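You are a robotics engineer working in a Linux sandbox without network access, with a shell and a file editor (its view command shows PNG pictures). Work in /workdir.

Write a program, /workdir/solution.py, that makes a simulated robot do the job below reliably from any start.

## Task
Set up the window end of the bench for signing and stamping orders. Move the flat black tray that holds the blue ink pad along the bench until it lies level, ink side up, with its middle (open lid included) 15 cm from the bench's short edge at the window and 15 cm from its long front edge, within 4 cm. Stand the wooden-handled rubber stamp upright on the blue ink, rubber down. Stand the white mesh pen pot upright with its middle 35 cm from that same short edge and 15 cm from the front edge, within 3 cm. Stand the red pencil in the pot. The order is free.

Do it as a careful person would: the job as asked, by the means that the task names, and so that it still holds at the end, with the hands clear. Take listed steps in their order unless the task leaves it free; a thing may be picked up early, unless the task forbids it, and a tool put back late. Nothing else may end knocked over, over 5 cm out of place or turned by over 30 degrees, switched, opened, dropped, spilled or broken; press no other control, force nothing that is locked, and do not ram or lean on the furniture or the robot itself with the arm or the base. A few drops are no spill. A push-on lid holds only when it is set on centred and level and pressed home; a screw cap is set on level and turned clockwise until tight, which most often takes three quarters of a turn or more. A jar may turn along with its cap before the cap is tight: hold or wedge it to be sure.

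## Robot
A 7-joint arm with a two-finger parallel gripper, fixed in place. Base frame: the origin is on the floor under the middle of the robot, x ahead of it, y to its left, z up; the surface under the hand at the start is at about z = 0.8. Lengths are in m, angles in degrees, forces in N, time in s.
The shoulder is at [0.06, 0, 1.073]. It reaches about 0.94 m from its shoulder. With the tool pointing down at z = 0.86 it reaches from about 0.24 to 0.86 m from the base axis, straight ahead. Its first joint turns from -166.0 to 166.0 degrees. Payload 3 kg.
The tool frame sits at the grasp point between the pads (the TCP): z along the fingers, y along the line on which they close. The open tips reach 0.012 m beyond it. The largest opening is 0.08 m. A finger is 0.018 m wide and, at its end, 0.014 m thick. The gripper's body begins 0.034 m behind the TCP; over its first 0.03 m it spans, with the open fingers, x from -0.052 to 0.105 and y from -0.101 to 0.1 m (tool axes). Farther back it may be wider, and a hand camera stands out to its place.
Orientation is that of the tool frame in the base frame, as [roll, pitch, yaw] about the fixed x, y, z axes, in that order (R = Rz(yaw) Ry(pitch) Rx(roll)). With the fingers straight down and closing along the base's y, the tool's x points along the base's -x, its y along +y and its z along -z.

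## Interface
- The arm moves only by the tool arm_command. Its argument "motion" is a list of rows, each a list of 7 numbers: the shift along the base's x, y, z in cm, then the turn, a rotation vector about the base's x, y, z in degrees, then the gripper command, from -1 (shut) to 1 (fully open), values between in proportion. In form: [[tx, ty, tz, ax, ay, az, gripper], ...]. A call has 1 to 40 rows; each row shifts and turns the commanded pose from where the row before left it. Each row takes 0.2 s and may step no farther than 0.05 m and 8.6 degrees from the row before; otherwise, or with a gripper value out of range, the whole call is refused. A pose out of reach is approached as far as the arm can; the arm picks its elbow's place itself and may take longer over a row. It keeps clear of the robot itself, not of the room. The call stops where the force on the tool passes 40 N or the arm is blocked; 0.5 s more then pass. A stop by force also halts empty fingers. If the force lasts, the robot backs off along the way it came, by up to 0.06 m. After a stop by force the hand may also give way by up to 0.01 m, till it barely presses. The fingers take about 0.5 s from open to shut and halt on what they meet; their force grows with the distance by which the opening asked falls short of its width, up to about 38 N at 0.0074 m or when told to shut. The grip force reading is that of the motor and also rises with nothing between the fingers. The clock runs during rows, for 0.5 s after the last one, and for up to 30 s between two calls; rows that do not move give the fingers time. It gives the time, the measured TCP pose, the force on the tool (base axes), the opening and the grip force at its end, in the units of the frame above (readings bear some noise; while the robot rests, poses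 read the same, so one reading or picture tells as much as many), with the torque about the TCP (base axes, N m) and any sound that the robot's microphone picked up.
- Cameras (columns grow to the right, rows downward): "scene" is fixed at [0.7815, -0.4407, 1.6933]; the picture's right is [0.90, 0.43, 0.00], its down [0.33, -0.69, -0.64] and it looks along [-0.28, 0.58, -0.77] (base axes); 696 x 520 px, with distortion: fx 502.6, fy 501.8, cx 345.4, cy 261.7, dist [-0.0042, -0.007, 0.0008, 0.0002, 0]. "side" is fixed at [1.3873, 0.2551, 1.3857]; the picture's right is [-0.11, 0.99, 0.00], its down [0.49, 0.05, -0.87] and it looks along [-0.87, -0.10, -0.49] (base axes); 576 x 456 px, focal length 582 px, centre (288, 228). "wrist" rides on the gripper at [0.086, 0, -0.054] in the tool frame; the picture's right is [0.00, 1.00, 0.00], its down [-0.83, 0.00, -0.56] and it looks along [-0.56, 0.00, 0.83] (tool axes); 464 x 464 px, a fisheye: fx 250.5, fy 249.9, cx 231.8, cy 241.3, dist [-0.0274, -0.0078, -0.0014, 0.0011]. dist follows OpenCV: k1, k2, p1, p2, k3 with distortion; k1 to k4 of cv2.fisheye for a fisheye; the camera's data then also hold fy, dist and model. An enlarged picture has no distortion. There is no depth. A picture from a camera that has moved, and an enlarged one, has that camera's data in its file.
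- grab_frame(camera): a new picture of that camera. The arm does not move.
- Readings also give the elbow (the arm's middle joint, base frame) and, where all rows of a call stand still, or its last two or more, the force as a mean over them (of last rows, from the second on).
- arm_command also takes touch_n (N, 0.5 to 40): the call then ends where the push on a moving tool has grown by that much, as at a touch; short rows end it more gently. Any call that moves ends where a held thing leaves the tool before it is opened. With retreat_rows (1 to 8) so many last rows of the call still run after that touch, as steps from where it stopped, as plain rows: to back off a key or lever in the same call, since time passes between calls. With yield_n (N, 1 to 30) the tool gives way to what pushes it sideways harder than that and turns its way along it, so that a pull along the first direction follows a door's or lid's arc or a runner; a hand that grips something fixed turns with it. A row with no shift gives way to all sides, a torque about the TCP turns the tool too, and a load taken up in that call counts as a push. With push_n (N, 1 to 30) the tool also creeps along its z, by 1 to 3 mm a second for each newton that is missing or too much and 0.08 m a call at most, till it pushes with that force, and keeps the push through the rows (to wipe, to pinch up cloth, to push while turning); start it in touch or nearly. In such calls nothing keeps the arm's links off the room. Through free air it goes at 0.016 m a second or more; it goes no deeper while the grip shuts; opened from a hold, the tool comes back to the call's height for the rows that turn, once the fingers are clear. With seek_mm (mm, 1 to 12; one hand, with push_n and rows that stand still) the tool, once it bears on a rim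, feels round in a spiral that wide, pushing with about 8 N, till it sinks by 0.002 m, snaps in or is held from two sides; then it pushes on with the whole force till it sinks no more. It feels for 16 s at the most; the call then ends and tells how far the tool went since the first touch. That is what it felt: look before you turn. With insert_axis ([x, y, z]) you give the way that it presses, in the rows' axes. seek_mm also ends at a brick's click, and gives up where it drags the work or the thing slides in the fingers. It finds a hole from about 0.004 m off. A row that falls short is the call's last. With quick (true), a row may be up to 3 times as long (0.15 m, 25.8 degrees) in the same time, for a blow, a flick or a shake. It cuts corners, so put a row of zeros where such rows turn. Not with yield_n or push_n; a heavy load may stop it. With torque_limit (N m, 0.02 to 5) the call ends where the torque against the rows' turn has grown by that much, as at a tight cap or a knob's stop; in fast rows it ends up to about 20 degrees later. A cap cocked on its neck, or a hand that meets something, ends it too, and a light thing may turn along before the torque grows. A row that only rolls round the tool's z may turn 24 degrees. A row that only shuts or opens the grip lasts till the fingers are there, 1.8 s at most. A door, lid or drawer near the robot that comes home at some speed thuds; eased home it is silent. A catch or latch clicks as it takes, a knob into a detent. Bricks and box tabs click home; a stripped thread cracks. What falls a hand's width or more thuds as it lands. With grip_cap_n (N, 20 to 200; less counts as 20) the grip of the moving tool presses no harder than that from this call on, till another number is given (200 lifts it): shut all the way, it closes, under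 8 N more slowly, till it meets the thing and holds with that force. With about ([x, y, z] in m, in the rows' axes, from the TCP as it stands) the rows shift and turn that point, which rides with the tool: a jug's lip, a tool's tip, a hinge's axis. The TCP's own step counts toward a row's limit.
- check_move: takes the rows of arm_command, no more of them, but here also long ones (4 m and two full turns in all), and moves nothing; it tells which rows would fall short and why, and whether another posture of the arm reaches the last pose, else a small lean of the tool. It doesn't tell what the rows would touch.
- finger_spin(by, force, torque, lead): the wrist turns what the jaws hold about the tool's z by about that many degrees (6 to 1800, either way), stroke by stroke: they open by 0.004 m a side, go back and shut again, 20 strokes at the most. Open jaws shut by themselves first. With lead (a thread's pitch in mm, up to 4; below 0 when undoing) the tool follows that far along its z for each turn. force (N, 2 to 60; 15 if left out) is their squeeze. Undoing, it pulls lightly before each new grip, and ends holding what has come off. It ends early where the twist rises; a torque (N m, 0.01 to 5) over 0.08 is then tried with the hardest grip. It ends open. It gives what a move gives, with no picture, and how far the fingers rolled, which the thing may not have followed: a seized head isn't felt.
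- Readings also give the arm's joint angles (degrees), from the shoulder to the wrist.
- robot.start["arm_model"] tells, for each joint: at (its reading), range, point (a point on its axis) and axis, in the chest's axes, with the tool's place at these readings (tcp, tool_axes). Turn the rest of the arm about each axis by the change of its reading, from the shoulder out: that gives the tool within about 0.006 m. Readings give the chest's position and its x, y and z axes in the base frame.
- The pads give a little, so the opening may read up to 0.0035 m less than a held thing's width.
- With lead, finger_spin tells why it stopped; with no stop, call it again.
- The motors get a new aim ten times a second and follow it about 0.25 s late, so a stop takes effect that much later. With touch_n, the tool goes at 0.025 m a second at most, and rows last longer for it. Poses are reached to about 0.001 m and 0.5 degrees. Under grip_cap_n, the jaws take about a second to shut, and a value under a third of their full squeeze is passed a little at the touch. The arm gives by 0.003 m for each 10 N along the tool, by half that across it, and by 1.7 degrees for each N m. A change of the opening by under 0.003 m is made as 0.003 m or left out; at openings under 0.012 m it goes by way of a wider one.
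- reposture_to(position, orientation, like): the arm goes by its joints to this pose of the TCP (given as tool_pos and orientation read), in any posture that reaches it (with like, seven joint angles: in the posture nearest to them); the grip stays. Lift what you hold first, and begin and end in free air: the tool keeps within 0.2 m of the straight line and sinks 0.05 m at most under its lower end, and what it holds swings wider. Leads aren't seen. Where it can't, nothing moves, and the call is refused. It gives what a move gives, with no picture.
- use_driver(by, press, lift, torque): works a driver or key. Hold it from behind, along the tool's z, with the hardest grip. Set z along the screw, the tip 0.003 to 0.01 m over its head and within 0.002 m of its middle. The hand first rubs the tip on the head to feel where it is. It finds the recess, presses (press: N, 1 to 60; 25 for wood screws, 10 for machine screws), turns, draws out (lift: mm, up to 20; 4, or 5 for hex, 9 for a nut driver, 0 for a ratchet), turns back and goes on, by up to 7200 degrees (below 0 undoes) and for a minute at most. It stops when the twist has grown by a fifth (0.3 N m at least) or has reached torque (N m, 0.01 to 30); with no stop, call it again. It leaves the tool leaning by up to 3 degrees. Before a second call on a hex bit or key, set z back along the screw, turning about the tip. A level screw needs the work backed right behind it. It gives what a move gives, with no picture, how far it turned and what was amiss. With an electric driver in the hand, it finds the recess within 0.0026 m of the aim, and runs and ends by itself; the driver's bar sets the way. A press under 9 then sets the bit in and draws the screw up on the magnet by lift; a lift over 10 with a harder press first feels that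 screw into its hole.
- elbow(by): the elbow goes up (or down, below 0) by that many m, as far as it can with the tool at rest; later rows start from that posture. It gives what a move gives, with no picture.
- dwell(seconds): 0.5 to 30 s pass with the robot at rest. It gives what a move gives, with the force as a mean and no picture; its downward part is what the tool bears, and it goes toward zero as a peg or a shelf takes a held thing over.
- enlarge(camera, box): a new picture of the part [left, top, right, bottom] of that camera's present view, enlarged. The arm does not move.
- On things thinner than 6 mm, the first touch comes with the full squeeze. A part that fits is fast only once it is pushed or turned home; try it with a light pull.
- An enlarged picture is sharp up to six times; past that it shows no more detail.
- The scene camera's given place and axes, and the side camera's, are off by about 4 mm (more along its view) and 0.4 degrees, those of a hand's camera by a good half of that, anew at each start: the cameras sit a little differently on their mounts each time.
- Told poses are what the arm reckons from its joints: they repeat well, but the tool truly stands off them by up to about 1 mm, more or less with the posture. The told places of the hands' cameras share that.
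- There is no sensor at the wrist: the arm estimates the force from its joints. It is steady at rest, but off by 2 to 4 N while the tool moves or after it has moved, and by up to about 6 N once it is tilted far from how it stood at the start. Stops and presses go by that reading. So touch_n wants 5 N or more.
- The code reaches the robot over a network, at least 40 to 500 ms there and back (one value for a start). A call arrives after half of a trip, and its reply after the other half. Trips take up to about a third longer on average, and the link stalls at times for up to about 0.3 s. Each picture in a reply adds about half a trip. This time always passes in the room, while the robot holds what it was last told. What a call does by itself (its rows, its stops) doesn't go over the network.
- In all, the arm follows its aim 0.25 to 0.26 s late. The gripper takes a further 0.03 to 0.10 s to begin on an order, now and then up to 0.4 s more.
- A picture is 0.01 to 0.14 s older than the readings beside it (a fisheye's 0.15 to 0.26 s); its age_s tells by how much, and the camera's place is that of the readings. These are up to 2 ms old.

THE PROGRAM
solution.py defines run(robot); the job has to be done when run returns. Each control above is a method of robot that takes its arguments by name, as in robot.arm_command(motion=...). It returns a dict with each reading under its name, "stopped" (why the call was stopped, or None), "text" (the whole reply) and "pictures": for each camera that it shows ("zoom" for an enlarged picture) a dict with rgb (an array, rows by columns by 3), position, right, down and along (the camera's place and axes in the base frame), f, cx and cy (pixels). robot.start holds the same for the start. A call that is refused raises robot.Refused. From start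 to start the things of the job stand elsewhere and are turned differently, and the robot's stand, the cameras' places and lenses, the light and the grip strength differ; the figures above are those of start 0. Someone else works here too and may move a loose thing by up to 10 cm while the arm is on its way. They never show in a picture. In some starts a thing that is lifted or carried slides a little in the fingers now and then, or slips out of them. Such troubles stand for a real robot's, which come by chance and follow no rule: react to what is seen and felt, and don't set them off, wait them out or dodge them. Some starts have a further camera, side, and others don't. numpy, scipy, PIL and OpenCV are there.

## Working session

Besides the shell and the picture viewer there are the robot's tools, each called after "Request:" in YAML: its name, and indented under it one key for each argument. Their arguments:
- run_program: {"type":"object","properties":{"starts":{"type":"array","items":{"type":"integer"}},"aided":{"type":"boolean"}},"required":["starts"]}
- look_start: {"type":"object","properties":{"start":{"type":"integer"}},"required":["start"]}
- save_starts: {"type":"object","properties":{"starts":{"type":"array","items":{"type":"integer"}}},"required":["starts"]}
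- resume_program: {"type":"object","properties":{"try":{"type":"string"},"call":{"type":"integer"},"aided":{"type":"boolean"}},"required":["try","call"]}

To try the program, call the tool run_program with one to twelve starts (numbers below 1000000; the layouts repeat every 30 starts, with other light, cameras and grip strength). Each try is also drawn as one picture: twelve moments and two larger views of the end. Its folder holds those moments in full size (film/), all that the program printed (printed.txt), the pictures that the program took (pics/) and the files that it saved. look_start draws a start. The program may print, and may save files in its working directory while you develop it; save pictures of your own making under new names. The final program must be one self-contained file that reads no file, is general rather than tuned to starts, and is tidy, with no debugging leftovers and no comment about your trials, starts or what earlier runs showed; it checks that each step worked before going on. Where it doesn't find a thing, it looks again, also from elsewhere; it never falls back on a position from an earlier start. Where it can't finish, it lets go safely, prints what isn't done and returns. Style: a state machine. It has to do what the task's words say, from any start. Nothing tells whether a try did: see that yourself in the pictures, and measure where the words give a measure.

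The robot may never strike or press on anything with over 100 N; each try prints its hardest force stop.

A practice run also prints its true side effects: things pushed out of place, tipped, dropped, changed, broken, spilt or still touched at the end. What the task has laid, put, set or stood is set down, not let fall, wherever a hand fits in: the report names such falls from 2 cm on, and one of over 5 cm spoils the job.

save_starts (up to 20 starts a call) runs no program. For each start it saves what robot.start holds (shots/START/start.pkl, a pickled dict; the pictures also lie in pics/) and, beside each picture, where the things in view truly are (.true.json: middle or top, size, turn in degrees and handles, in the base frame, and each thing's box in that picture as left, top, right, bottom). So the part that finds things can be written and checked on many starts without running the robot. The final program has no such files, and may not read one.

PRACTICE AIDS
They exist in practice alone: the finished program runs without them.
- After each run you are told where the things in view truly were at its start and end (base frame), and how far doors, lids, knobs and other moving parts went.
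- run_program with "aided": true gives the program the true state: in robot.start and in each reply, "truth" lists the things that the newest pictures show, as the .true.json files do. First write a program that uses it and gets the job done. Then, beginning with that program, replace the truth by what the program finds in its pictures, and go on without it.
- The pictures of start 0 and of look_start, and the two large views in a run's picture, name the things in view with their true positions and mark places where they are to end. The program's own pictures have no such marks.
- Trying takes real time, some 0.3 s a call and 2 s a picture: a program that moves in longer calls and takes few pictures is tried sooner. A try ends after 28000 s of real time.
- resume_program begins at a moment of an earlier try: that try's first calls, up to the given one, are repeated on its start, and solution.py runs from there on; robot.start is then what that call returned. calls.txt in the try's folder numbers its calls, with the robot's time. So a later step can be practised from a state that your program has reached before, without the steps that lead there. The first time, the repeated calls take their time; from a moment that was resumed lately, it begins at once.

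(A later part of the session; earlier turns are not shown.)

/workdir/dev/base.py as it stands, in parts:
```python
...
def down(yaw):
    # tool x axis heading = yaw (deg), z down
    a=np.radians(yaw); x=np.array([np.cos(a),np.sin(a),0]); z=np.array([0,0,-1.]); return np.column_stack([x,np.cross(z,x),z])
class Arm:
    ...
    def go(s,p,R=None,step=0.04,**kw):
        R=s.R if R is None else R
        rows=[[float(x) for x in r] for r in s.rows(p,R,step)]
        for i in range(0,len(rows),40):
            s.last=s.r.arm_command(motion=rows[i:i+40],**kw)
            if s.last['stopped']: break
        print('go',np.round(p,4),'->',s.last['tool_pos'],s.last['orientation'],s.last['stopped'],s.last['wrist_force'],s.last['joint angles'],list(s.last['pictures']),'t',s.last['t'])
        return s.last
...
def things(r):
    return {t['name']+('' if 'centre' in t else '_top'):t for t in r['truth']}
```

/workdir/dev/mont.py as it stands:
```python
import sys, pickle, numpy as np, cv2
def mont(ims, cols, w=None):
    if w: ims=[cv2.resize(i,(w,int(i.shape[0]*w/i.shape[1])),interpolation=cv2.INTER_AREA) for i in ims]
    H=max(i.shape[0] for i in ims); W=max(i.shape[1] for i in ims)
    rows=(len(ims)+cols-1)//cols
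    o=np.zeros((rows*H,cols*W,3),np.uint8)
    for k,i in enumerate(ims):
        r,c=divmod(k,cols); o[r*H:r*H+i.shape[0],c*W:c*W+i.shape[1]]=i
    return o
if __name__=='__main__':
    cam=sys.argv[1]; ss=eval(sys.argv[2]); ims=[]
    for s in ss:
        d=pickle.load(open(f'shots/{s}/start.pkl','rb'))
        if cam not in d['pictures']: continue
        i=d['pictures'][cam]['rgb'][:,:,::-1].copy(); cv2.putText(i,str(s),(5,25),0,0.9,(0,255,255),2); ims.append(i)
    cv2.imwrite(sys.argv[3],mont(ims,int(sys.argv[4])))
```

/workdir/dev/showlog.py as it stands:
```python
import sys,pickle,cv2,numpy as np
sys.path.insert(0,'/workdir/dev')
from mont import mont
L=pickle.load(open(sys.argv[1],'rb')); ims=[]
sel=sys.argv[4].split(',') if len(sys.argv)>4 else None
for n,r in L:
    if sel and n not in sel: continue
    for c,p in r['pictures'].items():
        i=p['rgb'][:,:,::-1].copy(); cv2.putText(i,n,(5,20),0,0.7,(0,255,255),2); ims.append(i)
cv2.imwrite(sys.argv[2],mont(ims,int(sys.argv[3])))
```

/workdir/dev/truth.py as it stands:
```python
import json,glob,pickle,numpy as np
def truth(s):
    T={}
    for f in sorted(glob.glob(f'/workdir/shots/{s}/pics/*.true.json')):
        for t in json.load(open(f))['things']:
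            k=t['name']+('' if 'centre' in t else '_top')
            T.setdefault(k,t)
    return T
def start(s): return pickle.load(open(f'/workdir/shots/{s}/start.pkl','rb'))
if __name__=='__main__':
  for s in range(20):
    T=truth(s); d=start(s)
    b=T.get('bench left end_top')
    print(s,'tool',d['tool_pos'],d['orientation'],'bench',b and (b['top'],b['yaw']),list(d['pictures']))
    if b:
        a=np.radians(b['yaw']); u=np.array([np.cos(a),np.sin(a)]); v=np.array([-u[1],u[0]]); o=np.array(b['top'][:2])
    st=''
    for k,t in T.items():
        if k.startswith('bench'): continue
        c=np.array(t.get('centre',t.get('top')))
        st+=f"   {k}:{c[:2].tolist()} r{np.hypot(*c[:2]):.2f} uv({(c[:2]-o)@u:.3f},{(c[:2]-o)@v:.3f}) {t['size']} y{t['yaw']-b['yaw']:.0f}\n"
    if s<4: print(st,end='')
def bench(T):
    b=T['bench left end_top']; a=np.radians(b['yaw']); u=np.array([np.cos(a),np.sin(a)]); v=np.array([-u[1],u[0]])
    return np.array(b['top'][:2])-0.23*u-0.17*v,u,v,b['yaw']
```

View /workdir/dev/m1.png

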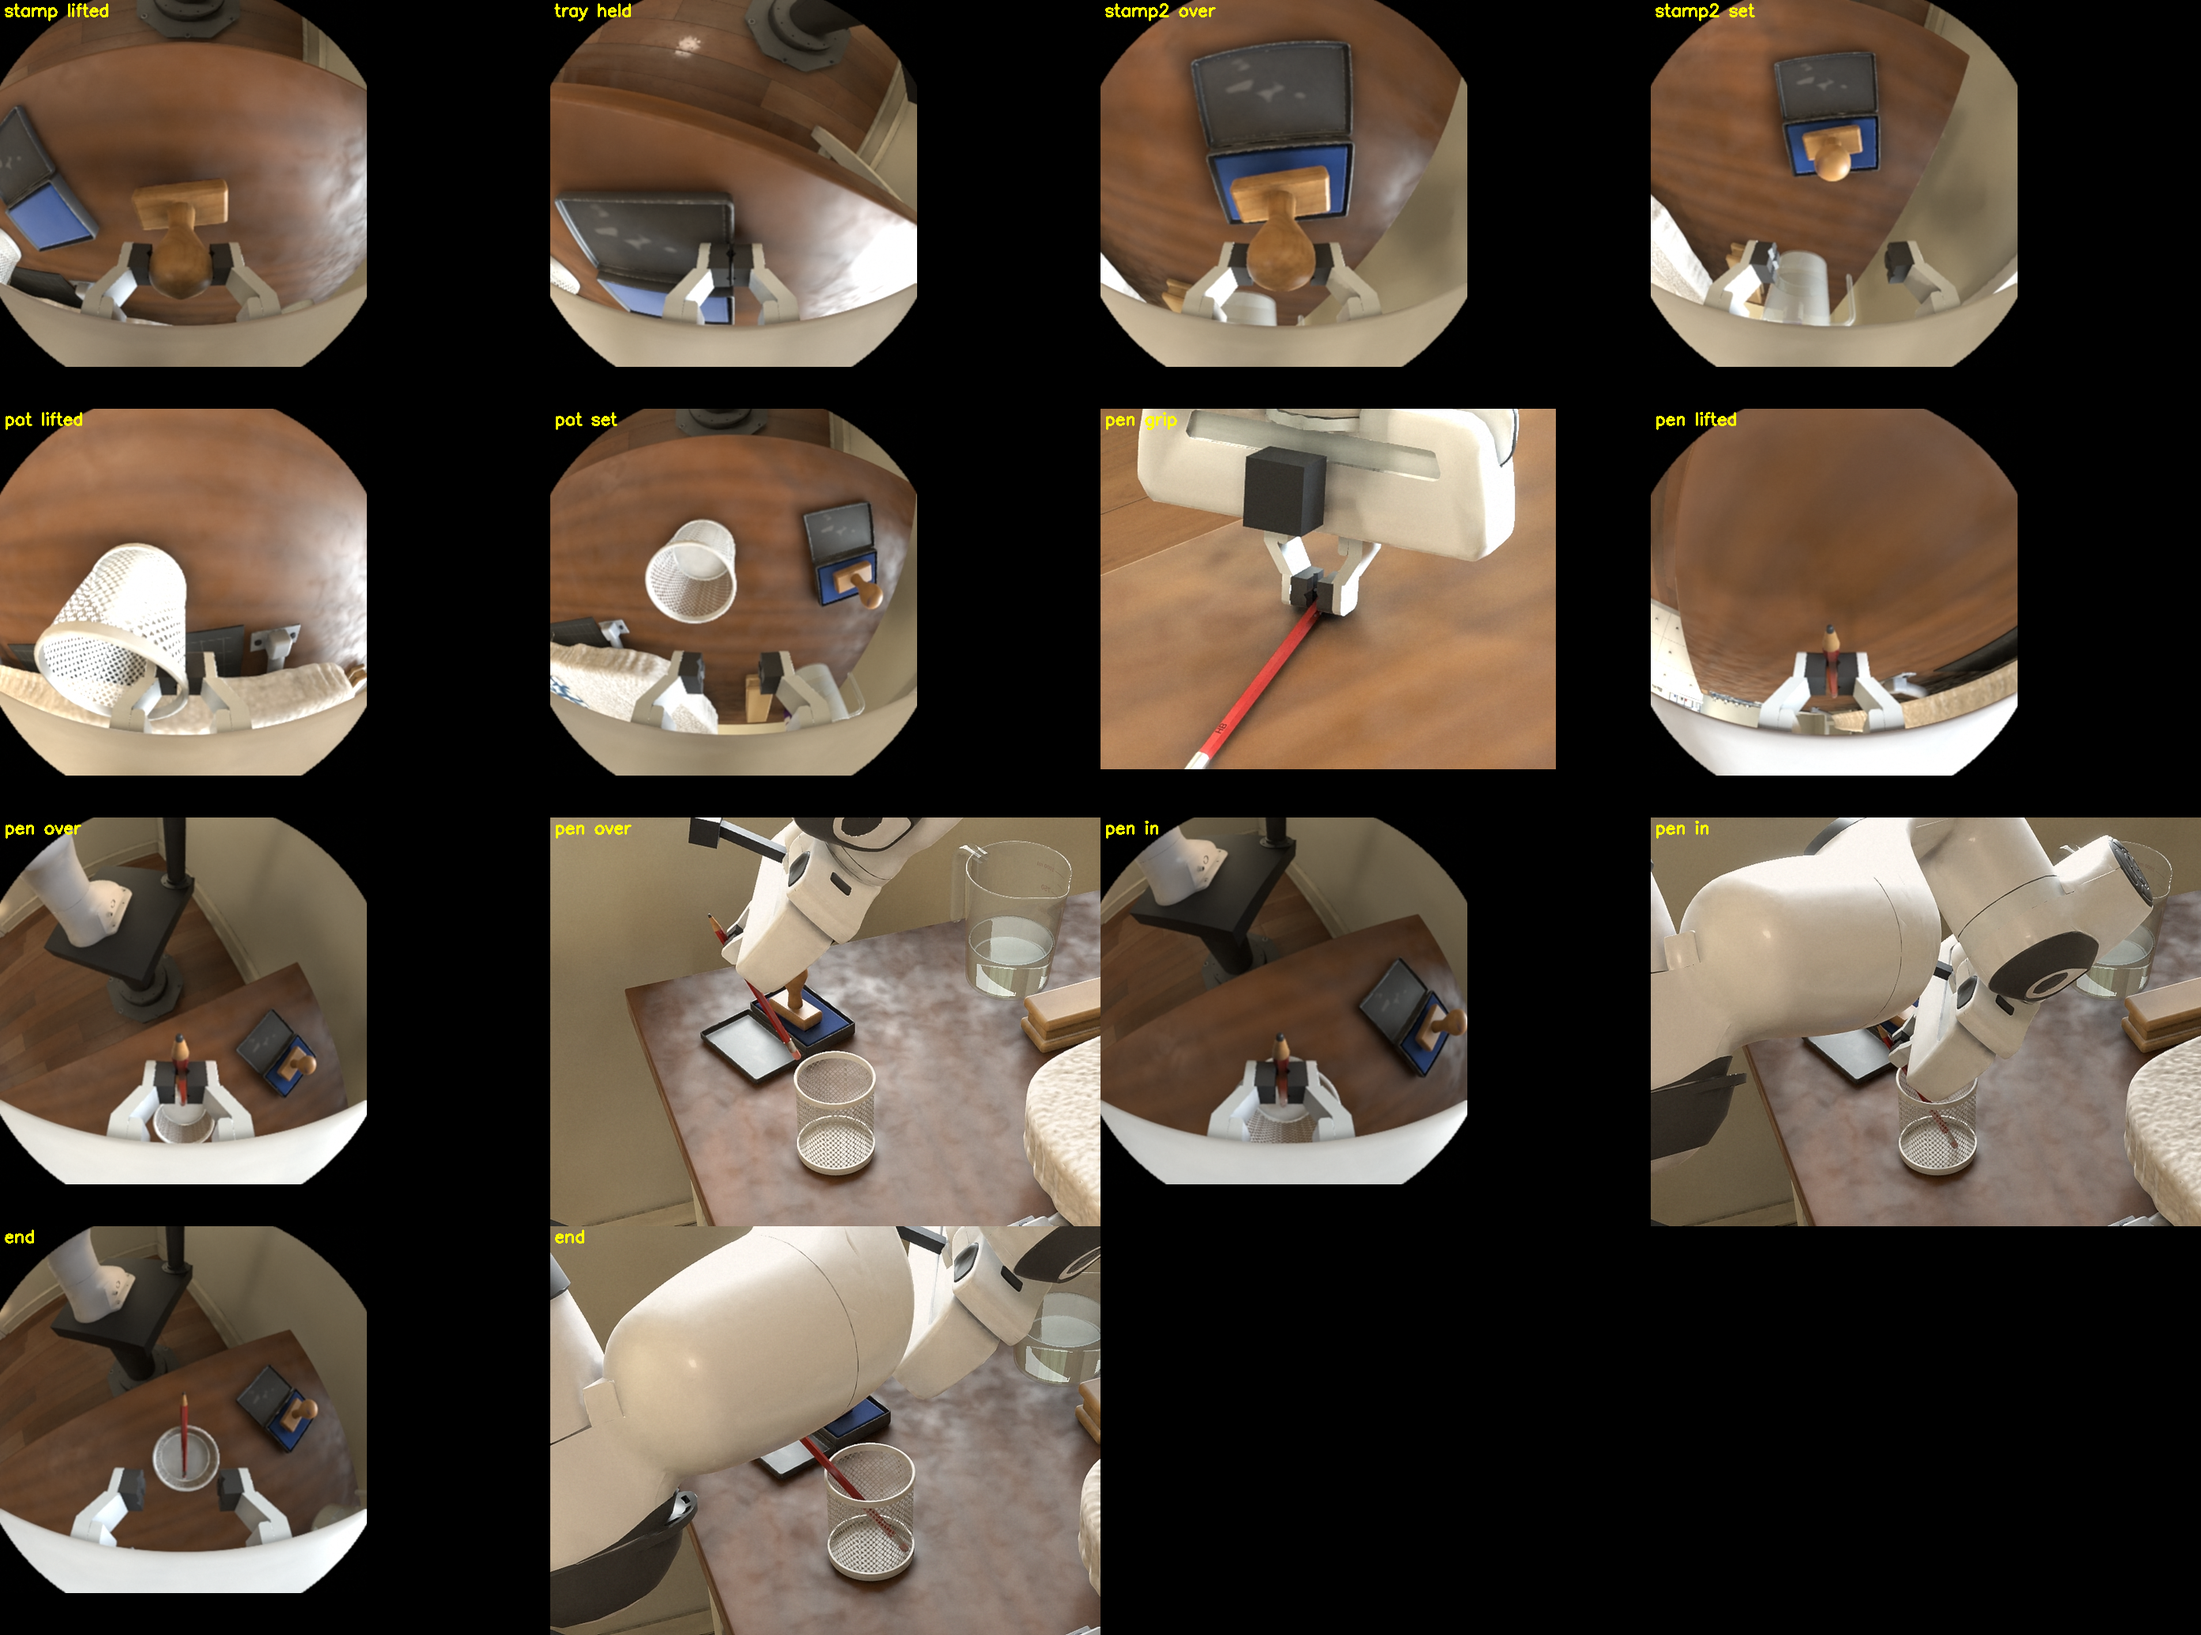

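```bash
cd /workdir; df -h . | tail -1; cat > dev/kin.py <<'E'
import numpy as np
from scipy.spatial.transform import Rotation as Rot
class Kin:
    def __init__(s,start):
        m=start['arm_model']; A=np.array(start['chest axes']).T; o=np.array(start['chest position'])
        s.at=np.array(m['at']); s.range=np.array(m['range']); s.point=np.array(m['point'])@A.T+o
        s.axis=np.array(m['axis'])@A.T; s.axis/=np.linalg.norm(s.axis,axis=1)[:,None]
        s.tcp=A@np.array(m['tcp'])+o; s.R0=Rot.from_matrix(A@np.array(m['tool_axes']).T).as_matrix()
    def fk(s,q):
        n=len(q); R=np.tile(np.eye(3),(n,1,1)); t=np.zeros((n,3)); ax=[]; pt=[]
        for i in range(7):
            ax.append(R@s.axis[i]); pt.append(R@s.point[i]+t)
            R=R@Rot.from_rotvec(np.outer(q[:,i]-s.at[i],s.axis[i]),degrees=True).as_matrix(); t=pt[-1]-R@s.point[i]
        return R@s.tcp+t,R@s.R0,np.stack(ax,1),np.stack(pt,1)
    def ik(s,p,R):
        p=np.atleast_2d(p); R=np.reshape(R,(-1,3,3)); n=len(p)
        q=np.tile([0,20,0,115,0,45,0.],(n,1)); w=p-0.2*R[:,:,2]-s.point[0]; q[:,0]=np.degrees(np.arctan2(w[:,1],w[:,0]))
        R1=s.fk(q)[1]; D=np.swapaxes(R1,1,2)@R; q[:,6]=np.degrees(np.arctan2(D[:,1,0]-D[:,0,1],D[:,0,0]+D[:,1,1]))
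        for it in range(25):
            pp,RR,ax,pt=s.fk(q); e=np.concatenate([(p-pp)*3,Rot.from_matrix(R@np.swapaxes(RR,1,2)).as_rotvec()],1)
            J=np.concatenate([np.cross(ax,pp[:,None]-pt)*3,ax],2); J[:,2]=0
            d=(J@np.linalg.solve(np.swapaxes(J,1,2)@J+2e-3*np.eye(6),e[...,None]))[...,0]
            q+=np.degrees(d)/np.maximum(1,np.abs(d).max(1)/0.35)[:,None]
        mid=s.range[6].mean(); q[:,6]=(q[:,6]-mid+180)%360-180+mid
        return q,np.linalg.norm(e,axis=1)
E
cat > dev/t_kin.py <<'E'
import sys; sys.path.insert(0,'dev')
from truth import *; from kin import *; from base import *
np.set_printoptions(precision=3,suppress=True,linewidth=160)
K=Kin(start(0))
print(K.fk(np.array([[29.6, 41.0, -33.0, 109.7, 48.8, 20.7, -28.1],[163.8, -48.1, -107.6, 112.4, -15.8, 89.7, 49.6]]))[0], '(0.7335,-0.0534,0.8447) (0.3289, 0.3763, 0.9448)')
for r in [0.35,0.4,0.45,0.5,0.6,0.7,0.8,0.85,0.9]:
    for tilt in [0,20,-30]:
        R=Rot.from_euler('y',-tilt,degrees=True).as_matrix()@down(180)
        q,e=K.ik(np.array([r,0,0.815]),R); print(r,tilt,q[0].round(0),e.round(3),end=' | ')
    print()
E
python3 dev/t_kin.py
cat dev/base.py dev/cam.py dev/kin.py > solution.py; cat >> solution.py <<'E'
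def run(robot):
    a=Arm(robot); T=things(robot.start); K=Kin(robot.start); log=[('start',robot.start)]
    b=T['bench left end_top']; by=b['yaw']; an=np.radians(by); u=np.array([np.cos(an),np.sin(an),0]); v=np.array([-u[1],u[0],0]); o=np.array(b['top'])-0.23*u-0.17*v
    B=lambda s,t,h: o+s*u+t*v+[0,0,h]
    def goto(p,R):
        q,e=K.ik(p,R)
        try:
            a.last=robot.reposture_to(position=[float(x) for x in p],orientation=[float(x) for x in Rot.from_matrix(R).as_euler('xyz',degrees=True)],like=[float(x) for x in q[0]])
            print('rep',q[0].round(0),e.round(3),a.last['joint angles'],np.round(np.array(a.last['tool_pos'])-p,4),a.last['stopped'],a.last['t']); return True
        except robot.Refused as ex: print('refused',q[0].round(0),e.round(3),ex); return False
    def snap(n):
        robot.dwell(seconds=0.5); r=robot.grab_frame(camera='wrist'); log.append((n,r))
    a.go(a.p+[0,0,max(0,1.14-a.p[2])])
    for n,(s,t,h,hd) in dict(v1=(0.62,0.05,0.34,270),v2=(0.85,0.08,0.28,235),v3=(0.36,0.14,0.34,270),v4=(0.30,0.27,0.30,135),v5=(0.65,0.24,0.28,135)).items():
        if goto(B(s,t,h),down(by+hd)): snap(n)
    for n in ['rubber stamp','ink pad','pen pot','pencil']:
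        if n not in T: continue
        c=np.array(T[n]['centre']); d=c-K.point[0]; d[2]=0; r=np.linalg.norm(d); d/=r
        p=c-d*max(0.0,r-0.7); p[2]=1.02
        hd=np.degrees(np.arctan2(d[1],d[0]))+180
        if goto(p,down(hd)): snap(n)
    pickle.dump(log,open('log.pkl','wb'))
E
```

```text
/dev/vda        252G  1.5G   80G   2% /
[[ 0.733 -0.054  0.845]
 [ 0.329  0.376  0.945]] (0.7335,-0.0534,0.8447) (0.3289, 0.3763, 0.9448)
0.35 0 [ -0.  -2.   0. 175.   0.   8.  -0.] [0.] | 0.35 20 [ -0.   9.   0. 182.  -0. -31.  -0.] [0.] | 0.35 -30 [ -0.   7.   0. 155.  -0.  48.  -0.] [0.] | 
0.4 0 [ -0.   3.   0. 166.   0.  11.  -0.] [0.] | 0.4 20 [ -0.  10.   0. 175.  -0. -25.  -0.] [0.] | 0.4 -30 [ -0.  12.   0. 146.  -0.  52.  -0.] [0.] | 
0.45 0 [ -0.   8.   0. 157.   0.  14.  -0.] [0.] | 0.45 20 [ -0.  13.   0. 167.  -0. -20.   0.] [0.] | 0.45 -30 [ -0.  18.   0. 136.  -0.  56.  -0.] [0.] | 
0.5 0 [ -0.  13.   0. 148.   0.  18.  -0.] [0.] | 0.5 20 [ -0.  16.   0. 158.  -0. -14.   0.] [0.] | 0.5 -30 [ -0.  24.   0. 126.  -0.  60.  -0.] [0.] | 
0.6 0 [ -0.  24.   0. 129.   0.  27.  -0.] [0.] | 0.6 20 [ -0.  24.   0. 140.  -0.  -5.   0.] [0.] | 0.6 -30 [ -0.  37.   0. 103.  -0.  70.  -0.] [0.] | 
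0.7 0 [ -0.  36.   0. 106.   0.  37.  -0.] [0.] | 0.7 20 [ -0.  34.   0. 120.   0.   6.  -0.] [0.] | 0.7 -30 [-0. 54.  0. 70.  0. 85. -0.] [0.] | 
0.8 0 [-0. 53.  0. 76.  0. 51. -0.] [0.] | 0.8 20 [-0. 46.  0. 96.  0. 18. -0.] [0.] | 0.8 -30 [ -0.  85.   0.  15.   0. 109.  -0.] [0.138] | 
0.85 0 [-0. 66.  0. 51.  0. 63. -0.] [0.] | 0.85 20 [-0. 54.  0. 80.  0. 25. -0.] [0.] | 0.85 -30 [ -0.  84.   0.  15.   0. 108.  -0.] [0.273] | 
0.9 0 [-0. 86.  0. 15.  0. 78. -0.] [0.101] | 0.9 20 [-0. 66.  0. 58.  0. 36. -0.] [0.] | 0.9 -30 [ -0.  84.   0.  15.   0. 106.  -0.] [0.405] | 
```

Request:
run_program:
  starts: [4]
  aided: true

```text
start 4: the program ran to its end; ended at 40 s after 28 calls; force stops 0; side effects: none; picture: runs/005_start4/film.png
truly, at the start (base frame, m): ink pad middle [0.62, -0.248, 0.808], turned 165.0 degrees; bench left end top [0.6, 0.14, 0.8], turned -90.0 degrees; rubber stamp middle [0.805, 0.014, 0.839], turned -73.0 degrees; ink pad top [0.629, -0.213, 0.814], turned 165.0 degrees; pen pot middle [0.5, -0.564, 0.849], turned -27.0 degrees; pencil middle [0.54, -0.451, 0.804], turned -158.0 degrees
truly, at the end (base frame, m): ink pad middle [0.62, -0.248, 0.808], turned 165.0 degrees; bench left end top [0.6, 0.14, 0.8], turned -90.0 degrees; rubber stamp middle [0.805, 0.014, 0.839], turned -73.0 degrees; ink pad top [0.629, -0.213, 0.814], turned 165.0 degrees; pen pot middle [0.5, -0.564, 0.849], turned -27.0 degrees; pencil middle [0.54, -0.451, 0.804], turned -158.0 degrees; cutting mat middle [0.872, -0.394, 0.801], turned -80.0 degrees
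truly, parts that move: water mist bottle trigger turns from 0 (shut) to 20 (open) degrees: -0 at the start, -0 to -0 on the way, -0 at the end
go [ 0.4513 -0.2636  1.1525] -> [0.4514, -0.2635, 1.1524] [180.0, 0.0, 180.0] None [0.0, 0.0, 0.0] [12.2, -21.5, -40.4, 123.4, -14.3, 73.8, -22.1] [] t 0.8
rep [-31. -13.   0. 122.  -0.  70. -31.] [0.] [-29.2, -12.7, -1.5, 122.5, -0.3, 70.0, -30.6] [-0.0002 -0.0002  0.0001] None 2.7
rep [-47.  19.   0.  91.  -0.  69. -12.] [0.] [-46.1, 19.0, -0.8, 91.5, 0.1, 69.5, -11.9] [ 0.0001  0.0009 -0.0001] None 6.2
rep [  1.  -9.   0. 118.  -0.  70.   1.] [0.] [0.2, -8.9, 0.8, 118.4, 0.2, 70.5, 1.0] [ 0.     -0.0004  0.0002] None 10.2
rep [   6.   16.    0.   93.   -0.   71. -219.] [0.] [-32.5, 21.5, 45.9, 92.7, -16.2, 72.9, -208.8] [-0.0005  0.0001 -0.0003] None 17.0
rep [-25.  22.   0.  88.  -0.  71. 110.] [0.] [-23.3, 21.8, -1.6, 87.5, 0.7, 70.7, 110.2] [ 0.0005 -0.0001  0.0004] None 26.4
rep [ 1. 30.  0. 84. -0. 66.  0.] [0.] [0.7, 29.7, 0.5, 84.1, -0.4, 66.4, 0.2] [0.0005 0.     0.0004] None 30.9
rep [-24.  14.   0. 108.  -0.  58.   0.] [0.] [-23.1, 13.6, -0.9, 108.4, 0.1, 57.9, -0.2] [-0.001  -0.0009  0.0006] None 33.5
rep [-52.  30.   0.  84.  -0.  66.   0.] [0.] [-51.4, 29.6, -1.1, 84.3, 1.0, 66.2, -0.8] [-0.0011 -0.0014  0.    ] None 36.1
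rep [-43.  22.   0.  97.  -0.  62.   0.] [0.] [-44.8, 21.7, 1.8, 96.6, -0.7, 61.8, 0.5] [-0.0003  0.0001 -0.0003] None 38.5
```

```bash
cd /workdir; python3 dev/showlog.py runs/005_start4/log.pkl dev/m1.png 4 "v1,v2,v3,v4,v5,rubber stamp,ink pad,pen pot,pencil"; python3 -c "
import pickle,cv2
d=pickle.load(open('shots/4/start.pkl','rb'))
cv2.imwrite('dev/m2.png',cv2.resize(d['pictures']['side']['rgb'][:,:,::-1],None,fx=1.5,fy=1.5))"
```

```text
(no output)
```

View /workdir/dev/m1.png

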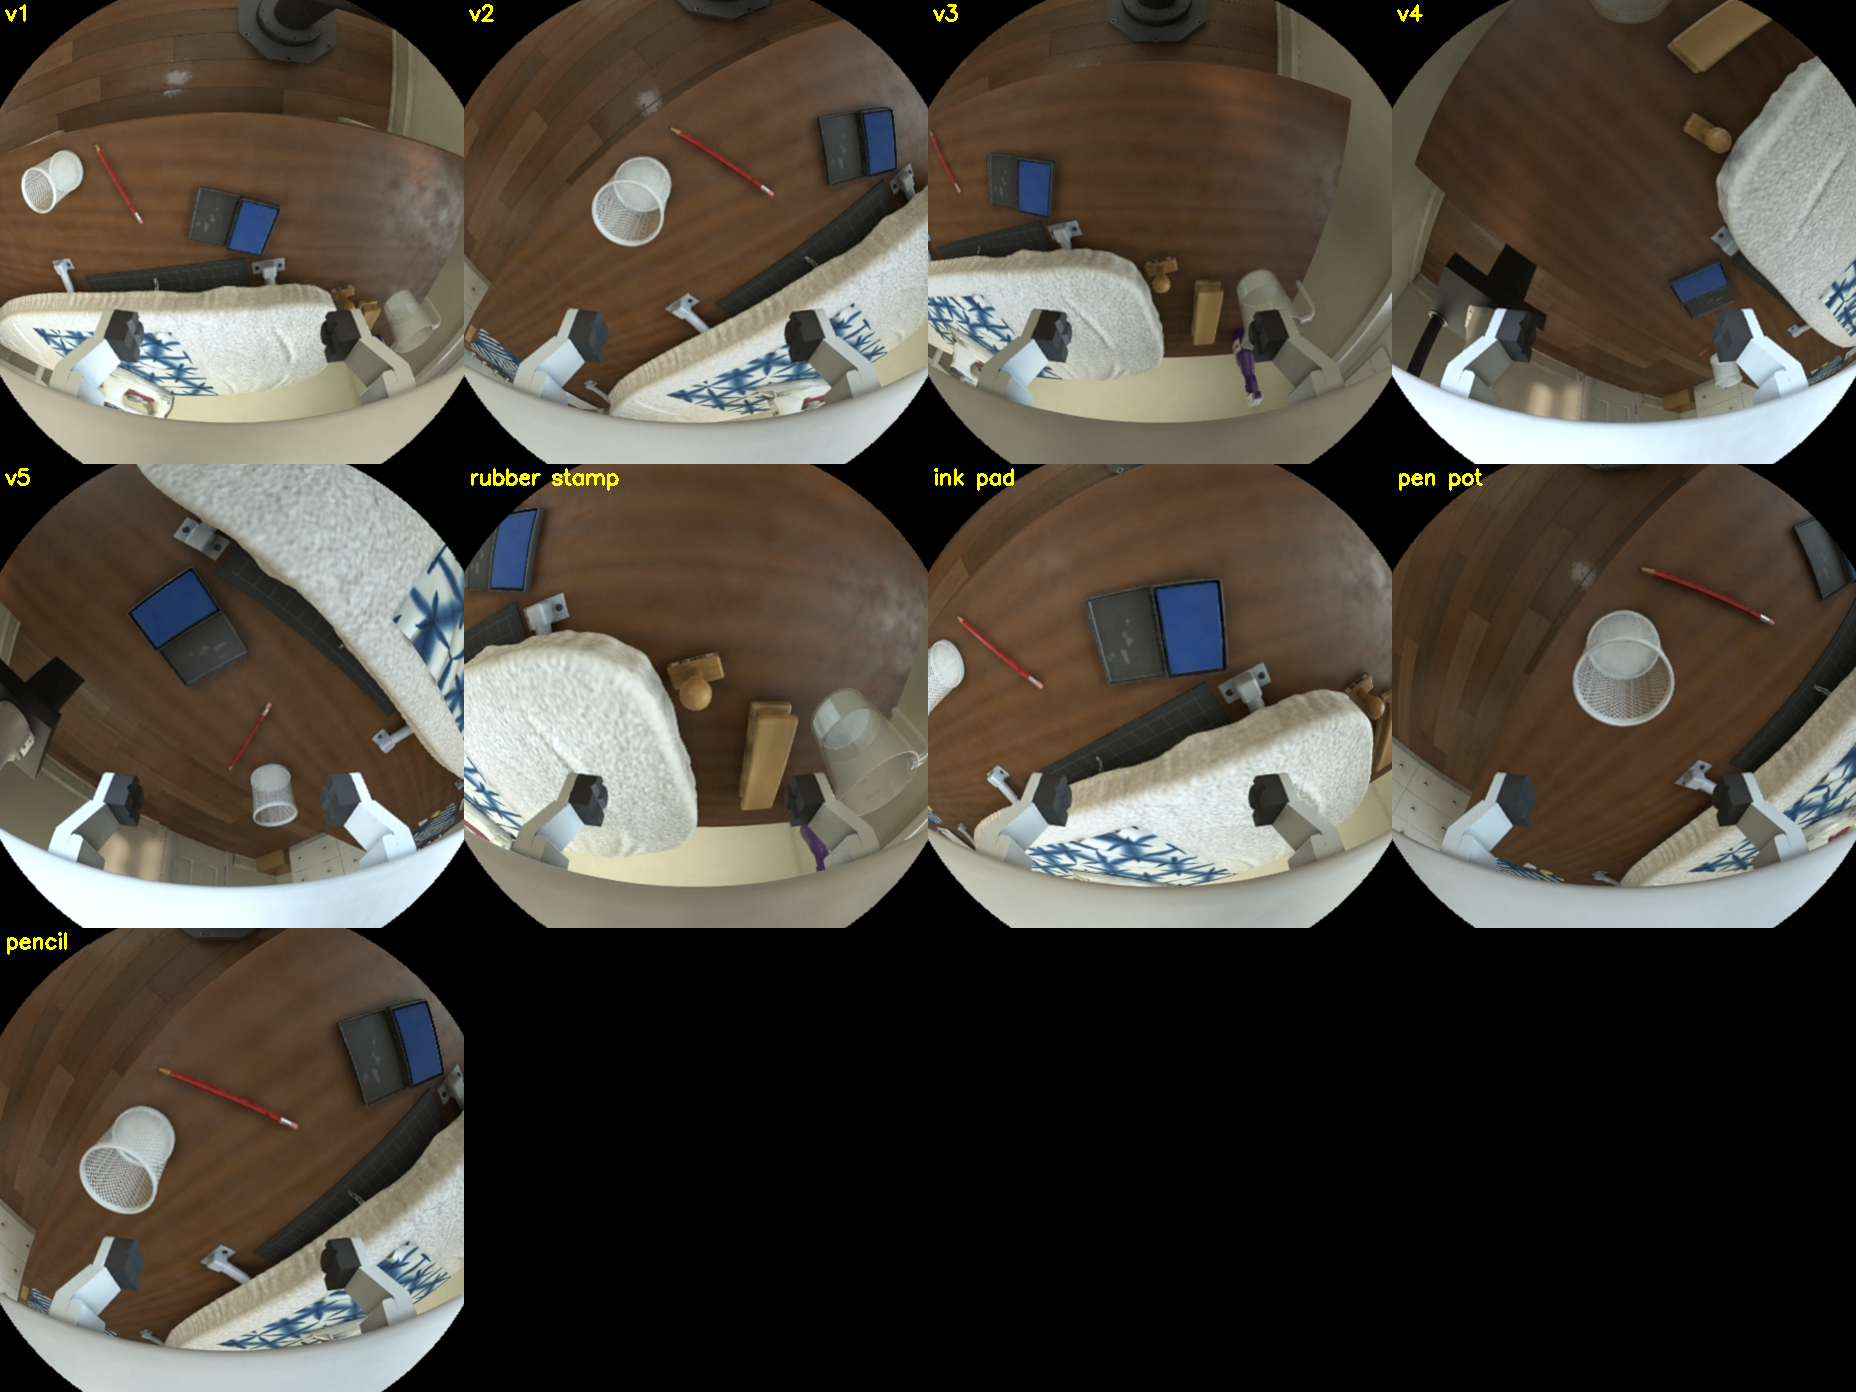

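```bash
cd /workdir; sed -i 's/v4=(0.30,0.27,0.30,135),v5=(0.65,0.24,0.28,135)/v4=(0.36,0.29,0.28,180),v5=(0.68,0.25,0.26,165)/' solution.py; sed -i "s/print('rep',q.*; return True/return True/" solution.py; cp solution.py dev/collect1.py
```

```text
(no output)
```

Request:
run_program:
  starts: [0,1,2,3,5,6,7,8,9,10,11,12]
  aided: true

```text
start 0: the program ran to its end; ended at 41 s after 28 calls; force stops 0; side effects: none; picture: runs/006_start0/film.png
truly, at the start (base frame, m): ink pad middle [0.475, 0.217, 0.808], turned 157.0 degrees; bench left end top [0.29, 0.488, 0.8], turned -45.0 degrees; rubber stamp middle [0.362, 0.327, 0.839], turned 142.0 degrees; ink pad top [0.49, 0.25, 0.814], turned 157.0 degrees; pen pot middle [0.653, 0.19, 0.849], turned -35.0 degrees; pencil middle [0.787, -0.062, 0.804], turned 171.0 degrees; measuring jug middle [0.403, 0.757, 0.872], turned 155.0 degrees
truly, at the end (base frame, m): ink pad middle [0.475, 0.217, 0.808], turned 157.0 degrees; bench left end top [0.29, 0.488, 0.8], turned -45.0 degrees; rubber stamp middle [0.362, 0.327, 0.839], turned 142.0 degrees; ink pad top [0.49, 0.25, 0.814], turned 157.0 degrees; pen pot middle [0.653, 0.19, 0.849], turned -35.0 degrees; pencil middle [0.787, -0.062, 0.804], turned 171.0 degrees; cutting mat middle [0.86, 0.303, 0.801], turned -35.0 degrees
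truly, parts that move: water mist bottle trigger turns from 0 (shut) to 20 (open) degrees: -0 at the start, -0 to -0 on the way, -0 at the end
go [0.2259 0.4773 1.14  ] -> [0.226, 0.4772, 1.1407] [179.9, 0.0, 180.0] None [0.3, 0.0, 0.1] [70.2, -9.8, 0.6, 119.4, 0.1, 70.3, 70.7] [] t 0.9

start 1: the program ran to its end; ended at 30 s after 28 calls; force stops 0; side effects: none; picture: runs/006_start1/film.png
truly, at the start (base frame, m): ink pad middle [0.521, 0.267, 0.808], turned 23.0 degrees; bench left end top [0.29, 0.559, 0.8], turned -45.0 degrees; rubber stamp middle [0.37, 0.357, 0.839], turned -13.0 degrees; ink pad top [0.535, 0.233, 0.814], turned 23.0 degrees; pen pot middle [0.597, 0.095, 0.849], turned -77.0 degrees; pencil middle [0.727, -0.056, 0.804], turned 150.0 degrees
truly, at the end (base frame, m): ink pad middle [0.521, 0.267, 0.808], turned 23.0 degrees; bench left end top [0.29, 0.559, 0.8], turned -45.0 degrees; rubber stamp middle [0.37, 0.357, 0.839], turned -13.0 degrees; ink pad top [0.535, 0.233, 0.814], turned 23.0 degrees; pen pot middle [0.597, 0.095, 0.849], turned -77.0 degrees; pencil middle [0.727, -0.056, 0.804], turned 150.0 degrees
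truly, parts that move: water mist bottle trigger turns from 0 (shut) to 20 (open) degrees: -0 at the start, -0 to -0 on the way, -0 at the end
go [ 0.5201 -0.1629  1.1646] -> [0.52, -0.1632, 1.1647] [180.0, -0.1, -179.9] None [-0.1, 0.2, -0.2] [-4.3, -13.6, -13.8, 119.3, -3.4, 74.0, -16.8] [] t 0.8

start 2: the program ran to its end; ended at 38 s after 28 calls; force stops 0; side effects: none; picture: runs/006_start2/film.png
truly, at the start (base frame, m): ink pad middle [0.521, 0.376, 0.808], turned -51.0 degrees; bench left end top [0.325, 0.594, 0.8], turned -45.0 degrees; rubber stamp middle [0.363, 0.412, 0.839], turned -119.0 degrees; ink pad top [0.493, 0.353, 0.814], turned -51.0 degrees; pen pot middle [0.589, 0.195, 0.849], turned 156.0 degrees; pencil middle [0.911, 0.077, 0.804], turned -121.0 degrees
truly, at the end (base frame, m): ink pad middle [0.521, 0.376, 0.808], turned -51.0 degrees; bench left end top [0.325, 0.594, 0.8], turned -45.0 degrees; rubber stamp middle [0.363, 0.412, 0.839], turned -119.0 degrees; ink pad top [0.493, 0.353, 0.814], turned -51.0 degrees; pen pot middle [0.589, 0.195, 0.849], turned 156.0 degrees; pencil middle [0.911, 0.077, 0.804], turned -121.0 degrees; cutting mat middle [0.895, 0.409, 0.801], turned -35.0 degrees
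truly, parts that move: water mist bottle trigger turns from 0 (shut) to 20 (open) degrees: -0 at the start, -0 to -0 on the way, -0 at the end
go [0.288  0.4326 1.14  ] -> [0.2882, 0.4325, 1.1399] [180.0, 0.0, 180.0] None [-1.5, 0.9, -1.0] [61.9, -12.6, 0.3, 122.3, 0.1, 70.3, 62.1] [] t 0.8

start 3: the program ran to its end; ended at 35 s after 28 calls; force stops 0; side effects: none; picture: runs/006_start3/film.png
truly, at the start (base frame, m): ink pad middle [0.503, 0.188, 0.808], turned -139.0 degrees; bench left end top [0.325, 0.523, 0.8], turned -45.0 degrees; rubber stamp middle [0.462, 0.33, 0.839], turned 57.0 degrees; ink pad top [0.479, 0.215, 0.814], turned -139.0 degrees; pen pot middle [0.754, -0.028, 0.849], turned 141.0 degrees; pencil middle [0.901, -0.052, 0.804], turned 125.0 degrees
truly, at the end (base frame, m): ink pad middle [0.503, 0.188, 0.808], turned -139.0 degrees; bench left end top [0.325, 0.523, 0.8], turned -45.0 degrees; rubber stamp middle [0.462, 0.33, 0.839], turned 57.0 degrees; ink pad top [0.479, 0.215, 0.814], turned -139.0 degrees; pen pot middle [0.754, -0.028, 0.849], turned 141.0 degrees; pencil middle [0.901, -0.052, 0.804], turned 125.0 degrees
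truly, parts that move: water mist bottle trigger turns from 0 (shut) to 20 (open) degrees: -0 at the start, -0 to -0 on the way, -0 at the end
go [ 0.407  -0.1813  1.1476] -> [0.407, -0.1813, 1.1476] [180.0, 0.0, 179.9] None [-0.1, 0.0, -0.1] [-25.3, -30.3, -1.9, 137.2, -1.0, 73.1, -26.6] [] t 0.9

start 5: the program ran to its end; ended at 31 s after 28 calls; force stops 0; side effects: none; picture: runs/006_start5/film.png
truly, at the start (base frame, m): ink pad middle [0.594, 0.205, 0.808], turned 135.0 degrees; bench left end top [0.361, 0.488, 0.8], turned -45.0 degrees; rubber stamp middle [0.457, 0.489, 0.839], turned -71.0 degrees; ink pad top [0.62, 0.231, 0.814], turned 135.0 degrees; pen pot middle [0.674, 0.101, 0.849], turned 40.0 degrees; pencil middle [0.74, 0.008, 0.804], turned -154.0 degrees
truly, at the end (base frame, m): ink pad middle [0.594, 0.205, 0.808], turned 135.0 degrees; bench left end top [0.361, 0.488, 0.8], turned -45.0 degrees; rubber stamp middle [0.457, 0.489, 0.839], turned -71.0 degrees; ink pad top [0.62, 0.231, 0.814], turned 135.0 degrees; pen pot middle [0.674, 0.101, 0.849], turned 40.0 degrees; pencil middle [0.74, 0.008, 0.804], turned -154.0 degrees; cutting mat middle [0.931, 0.303, 0.801], turned -35.0 degrees
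truly, parts that move: water mist bottle trigger turns from 0 (shut) to 20 (open) degrees: -0 at the start, -0 to -0 on the way, -0 at the end
go [0.4011 0.0872 1.14  ] -> [0.4011, 0.0873, 1.1401] [-179.9, 0.0, 180.0] None [-0.7, -0.2, -1.1] [12.4, -37.6, 1.7, 143.6, 1.0, 74.1, 13.5] [] t 0.8

start 6: the program ran to its end; ended at 32 s after 28 calls; force stops 0; side effects: none; picture: runs/006_start6/film.png
truly, at the start (base frame, m): ink pad middle [0.503, 0.274, 0.808], turned 4.0 degrees; bench left end top [0.361, 0.488, 0.8], turned -45.0 degrees; rubber stamp middle [0.395, 0.467, 0.839], turned 41.0 degrees; ink pad top [0.506, 0.238, 0.814], turned 4.0 degrees; pen pot middle [0.689, 0.161, 0.849], turned 30.0 degrees; pencil middle [0.684, 0.01, 0.804], turned 122.0 degrees
truly, at the end (base frame, m): ink pad middle [0.503, 0.274, 0.808], turned 4.0 degrees; bench left end top [0.361, 0.488, 0.8], turned -45.0 degrees; rubber stamp middle [0.395, 0.467, 0.839], turned 41.0 degrees; ink pad top [0.506, 0.238, 0.814], turned 4.0 degrees; pen pot middle [0.689, 0.161, 0.849], turned 30.0 degrees; pencil middle [0.684, 0.01, 0.804], turned 122.0 degrees; cutting mat middle [0.931, 0.303, 0.801], turned -35.0 degrees
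truly, parts that move: water mist bottle trigger turns from 0 (shut) to 20 (open) degrees: -0 at the start, -0 to -0 on the way, -0 at the end
go [0.4097 0.3421 1.1907] -> [0.4097, 0.3421, 1.1907] [-180.0, 0.0, 180.0] None [0.0, 0.2, 0.1] [42.4, -13.2, 1.7, 115.6, 0.4, 77.6, 44.0] [] t 1.3

start 7: the program ran to its end; ended at 32 s after 28 calls; force stops 0; side effects: none; picture: runs/006_start7/film.png
truly, at the start (base frame, m): ink pad middle [0.544, 0.305, 0.808], turned -22.0 degrees; bench left end top [0.36, 0.559, 0.8], turned -45.0 degrees; rubber stamp middle [0.542, 0.513, 0.839], turned -3.0 degrees; ink pad top [0.531, 0.272, 0.814], turned -22.0 degrees; pen pot middle [0.648, 0.17, 0.849], turned -51.0 degrees; pencil middle [0.82, 0.048, 0.804], turned 67.0 degrees
truly, at the end (base frame, m): ink pad middle [0.544, 0.305, 0.808], turned -22.0 degrees; bench left end top [0.36, 0.559, 0.8], turned -45.0 degrees; rubber stamp middle [0.542, 0.513, 0.839], turned -3.0 degrees; ink pad top [0.531, 0.272, 0.814], turned -22.0 degrees; pen pot middle [0.648, 0.17, 0.849], turned -51.0 degrees; pencil middle [0.82, 0.048, 0.804], turned 67.0 degrees; cutting mat middle [0.93, 0.374, 0.801], turned -35.0 degrees
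truly, parts that move: water mist bottle trigger turns from 0 (shut) to 20 (open) degrees: -0 at the start, -0 to -0 on the way, -0 at the end
go [0.3319 0.3127 1.14  ] -> [0.332, 0.3126, 1.1395] [-180.0, 0.0, -179.9] None [-1.3, 1.2, -0.8] [49.3, -25.8, -0.3, 134.8, -0.2, 71.1, 49.0] [] t 0.8

start 8: the program ran to its end; ended at 34 s after 28 calls; force stops 0; side effects: none; picture: runs/006_start8/film.png
truly, at the start (base frame, m): ink pad middle [0.439, 0.27, 0.808], turned 131.0 degrees; bench left end top [0.29, 0.559, 0.8], turned -45.0 degrees; rubber stamp middle [0.634, 0.306, 0.839], turned -169.0 degrees; ink pad top [0.466, 0.293, 0.814], turned 131.0 degrees; pen pot middle [0.801, 0.077, 0.849], turned 130.0 degrees; pencil middle [0.865, -0.008, 0.804], turned -127.0 degrees
truly, at the end (base frame, m): ink pad middle [0.439, 0.27, 0.808], turned 131.0 degrees; bench left end top [0.29, 0.559, 0.8], turned -45.0 degrees; rubber stamp middle [0.634, 0.306, 0.839], turned -169.0 degrees; ink pad top [0.466, 0.293, 0.814], turned 131.0 degrees; pen pot middle [0.801, 0.077, 0.849], turned 130.0 degrees; pencil middle [0.865, -0.008, 0.804], turned -127.0 degrees
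truly, parts that move: water mist bottle trigger turns from 0 (shut) to 20 (open) degrees: -0 at the start, -0 to -0 on the way, -0 at the end
go [0.2672 0.3469 1.1571] -> [0.2672, 0.3469, 1.1572] [-179.9, 0.0, 180.0] None [0.0, 0.0, 0.0] [82.4, -29.9, -19.3, 133.8, -9.8, 75.0, 68.1] [] t 0.9

start 9: the program ran to its end; ended at 34 s after 28 calls; force stops 0; side effects: none; picture: runs/006_start9/film.png
truly, at the start (base frame, m): ink pad middle [0.531, 0.204, 0.808], turned -67.0 degrees; bench left end top [0.361, 0.488, 0.8], turned -45.0 degrees; rubber stamp middle [0.462, 0.528, 0.839], turned -43.0 degrees; ink pad top [0.498, 0.19, 0.814], turned -67.0 degrees; pen pot middle [0.66, 0.081, 0.849], turned -56.0 degrees; pencil middle [0.723, -0.016, 0.804], turned -150.0 degrees
truly, at the end (base frame, m): ink pad middle [0.531, 0.204, 0.808], turned -67.0 degrees; bench left end top [0.361, 0.488, 0.8], turned -45.0 degrees; rubber stamp middle [0.462, 0.528, 0.839], turned -43.0 degrees; ink pad top [0.498, 0.19, 0.814], turned -67.0 degrees; pen pot middle [0.66, 0.081, 0.849], turned -56.0 degrees; pencil middle [0.723, -0.016, 0.804], turned -150.0 degrees; cutting mat middle [0.931, 0.303, 0.801], turned -35.0 degrees
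truly, parts that move: water mist bottle trigger turns from 0 (shut) to 20 (open) degrees: -0 at the start, -0 to -0 on the way, -0 at the end
go [0.4893 0.021  1.178 ] -> [0.4893, 0.021, 1.1779] [180.0, 0.0, -180.0] None [0.3, -0.1, 0.1] [0.3, -23.6, 2.1, 127.2, 0.9, 76.4, 2.0] [] t 0.8

start 10: the program ran to its end; ended at 43 s after 28 calls; force stops 0; side effects: none; picture: runs/006_start10/film.png
truly, at the start (base frame, m): ink pad middle [0.466, 0.187, 0.808], turned 80.0 degrees; bench left end top [0.29, 0.488, 0.8], turned -45.0 degrees; rubber stamp middle [0.496, 0.429, 0.839], turned 2.0 degrees; ink pad top [0.502, 0.181, 0.814], turned 80.0 degrees; pen pot middle [0.743, 0.088, 0.849], turned 137.0 degrees; pencil middle [0.69, -0.045, 0.804], turned -101.0 degrees
truly, at the end (base frame, m): ink pad middle [0.466, 0.187, 0.808], turned 80.0 degrees; bench left end top [0.29, 0.488, 0.8], turned -45.0 degrees; rubber stamp middle [0.496, 0.429, 0.839], turned 2.0 degrees; ink pad top [0.502, 0.181, 0.814], turned 80.0 degrees; pen pot middle [0.743, 0.088, 0.849], turned 137.0 degrees; pencil middle [0.69, -0.045, 0.804], turned -101.0 degrees; cutting mat middle [0.86, 0.303, 0.801], turned -35.0 degrees
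truly, parts that move: water mist bottle trigger turns from 0 (shut) to 20 (open) degrees: -0 at the start, -0 to -0 on the way, -0 at the end
go [0.3664 0.318  1.14  ] -> [0.3663, 0.3176, 1.1399] [-180.0, 0.0, 180.0] None [0.3, 0.5, 1.3] [45.4, -21.0, 0.6, 130.5, 0.2, 70.5, 45.9] [] t 0.9

start 11: the program ran to its end; ended at 33 s after 28 calls; force stops 0; side effects: none; picture: runs/006_start11/film.png
truly, at the start (base frame, m): ink pad middle [0.625, 0.15, 0.808], turned 58.0 degrees; bench left end top [0.361, 0.559, 0.8], turned -45.0 degrees; rubber stamp middle [0.468, 0.247, 0.839], turned -120.0 degrees; ink pad top [0.655, 0.132, 0.814], turned 58.0 degrees; pen pot middle [0.765, 0.006, 0.849], turned -149.0 degrees; pencil middle [0.873, 0.059, 0.804], turned 143.0 degrees
truly, at the end (base frame, m): ink pad middle [0.625, 0.15, 0.808], turned 58.0 degrees; bench left end top [0.361, 0.559, 0.8], turned -45.0 degrees; rubber stamp middle [0.468, 0.247, 0.839], turned -120.0 degrees; ink pad top [0.655, 0.132, 0.814], turned 58.0 degrees; pen pot middle [0.765, 0.006, 0.849], turned -149.0 degrees; pencil middle [0.873, 0.059, 0.804], turned 143.0 degrees; cutting mat middle [0.931, 0.373, 0.801], turned -35.0 degrees
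truly, parts that move: water mist bottle trigger turns from 0 (shut) to 20 (open) degrees: -0 at the start, -0 to -0 on the way, -0 at the end
go [ 0.467  -0.1246  1.157 ] -> [0.467, -0.1246, 1.157] [180.0, 0.1, 180.0] None [0.1, 0.0, -0.1] [-15.9, -24.2, -1.0, 130.8, -0.4, 73.3, -16.6] [] t 1.3

start 12: the program ran to its end; ended at 38 s after 28 calls; force stops 0; side effects: none; picture: runs/006_start12/film.png
truly, at the start (base frame, m): ink pad middle [0.572, 0.297, 0.808], turned 54.0 degrees; bench left end top [0.361, 0.488, 0.8], turned -45.0 degrees; rubber stamp middle [0.44, 0.26, 0.839], turned -90.0 degrees; ink pad top [0.601, 0.276, 0.814], turned 54.0 degrees; pen pot middle [0.655, 0.047, 0.849], turned 6.0 degrees; pencil middle [0.804, -0.011, 0.804], turned 94.0 degrees
truly, at the end (base frame, m): ink pad middle [0.572, 0.297, 0.808], turned 54.0 degrees; bench left end top [0.361, 0.488, 0.8], turned -45.0 degrees; rubber stamp middle [0.44, 0.26, 0.839], turned -90.0 degrees; ink pad top [0.601, 0.276, 0.814], turned 54.0 degrees; pen pot middle [0.655, 0.047, 0.849], turned 6.0 degrees; pencil middle [0.804, -0.011, 0.804], turned 94.0 degrees; cutting mat middle [0.931, 0.303, 0.801], turned -35.0 degrees
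truly, parts that move: water mist bottle trigger turns from 0 (shut) to 20 (open) degrees: -0 at the start, -0 to -0 on the way, -0 at the end
go [0.3972 0.2032 1.2017] -> [0.3972, 0.2032, 1.2017] [-180.0, 0.0, -180.0] None [0.1, 0.0, 0.0] [26.9, -30.1, 3.3, 129.2, 1.6, 80.9, 29.5] [] t 0.9
```

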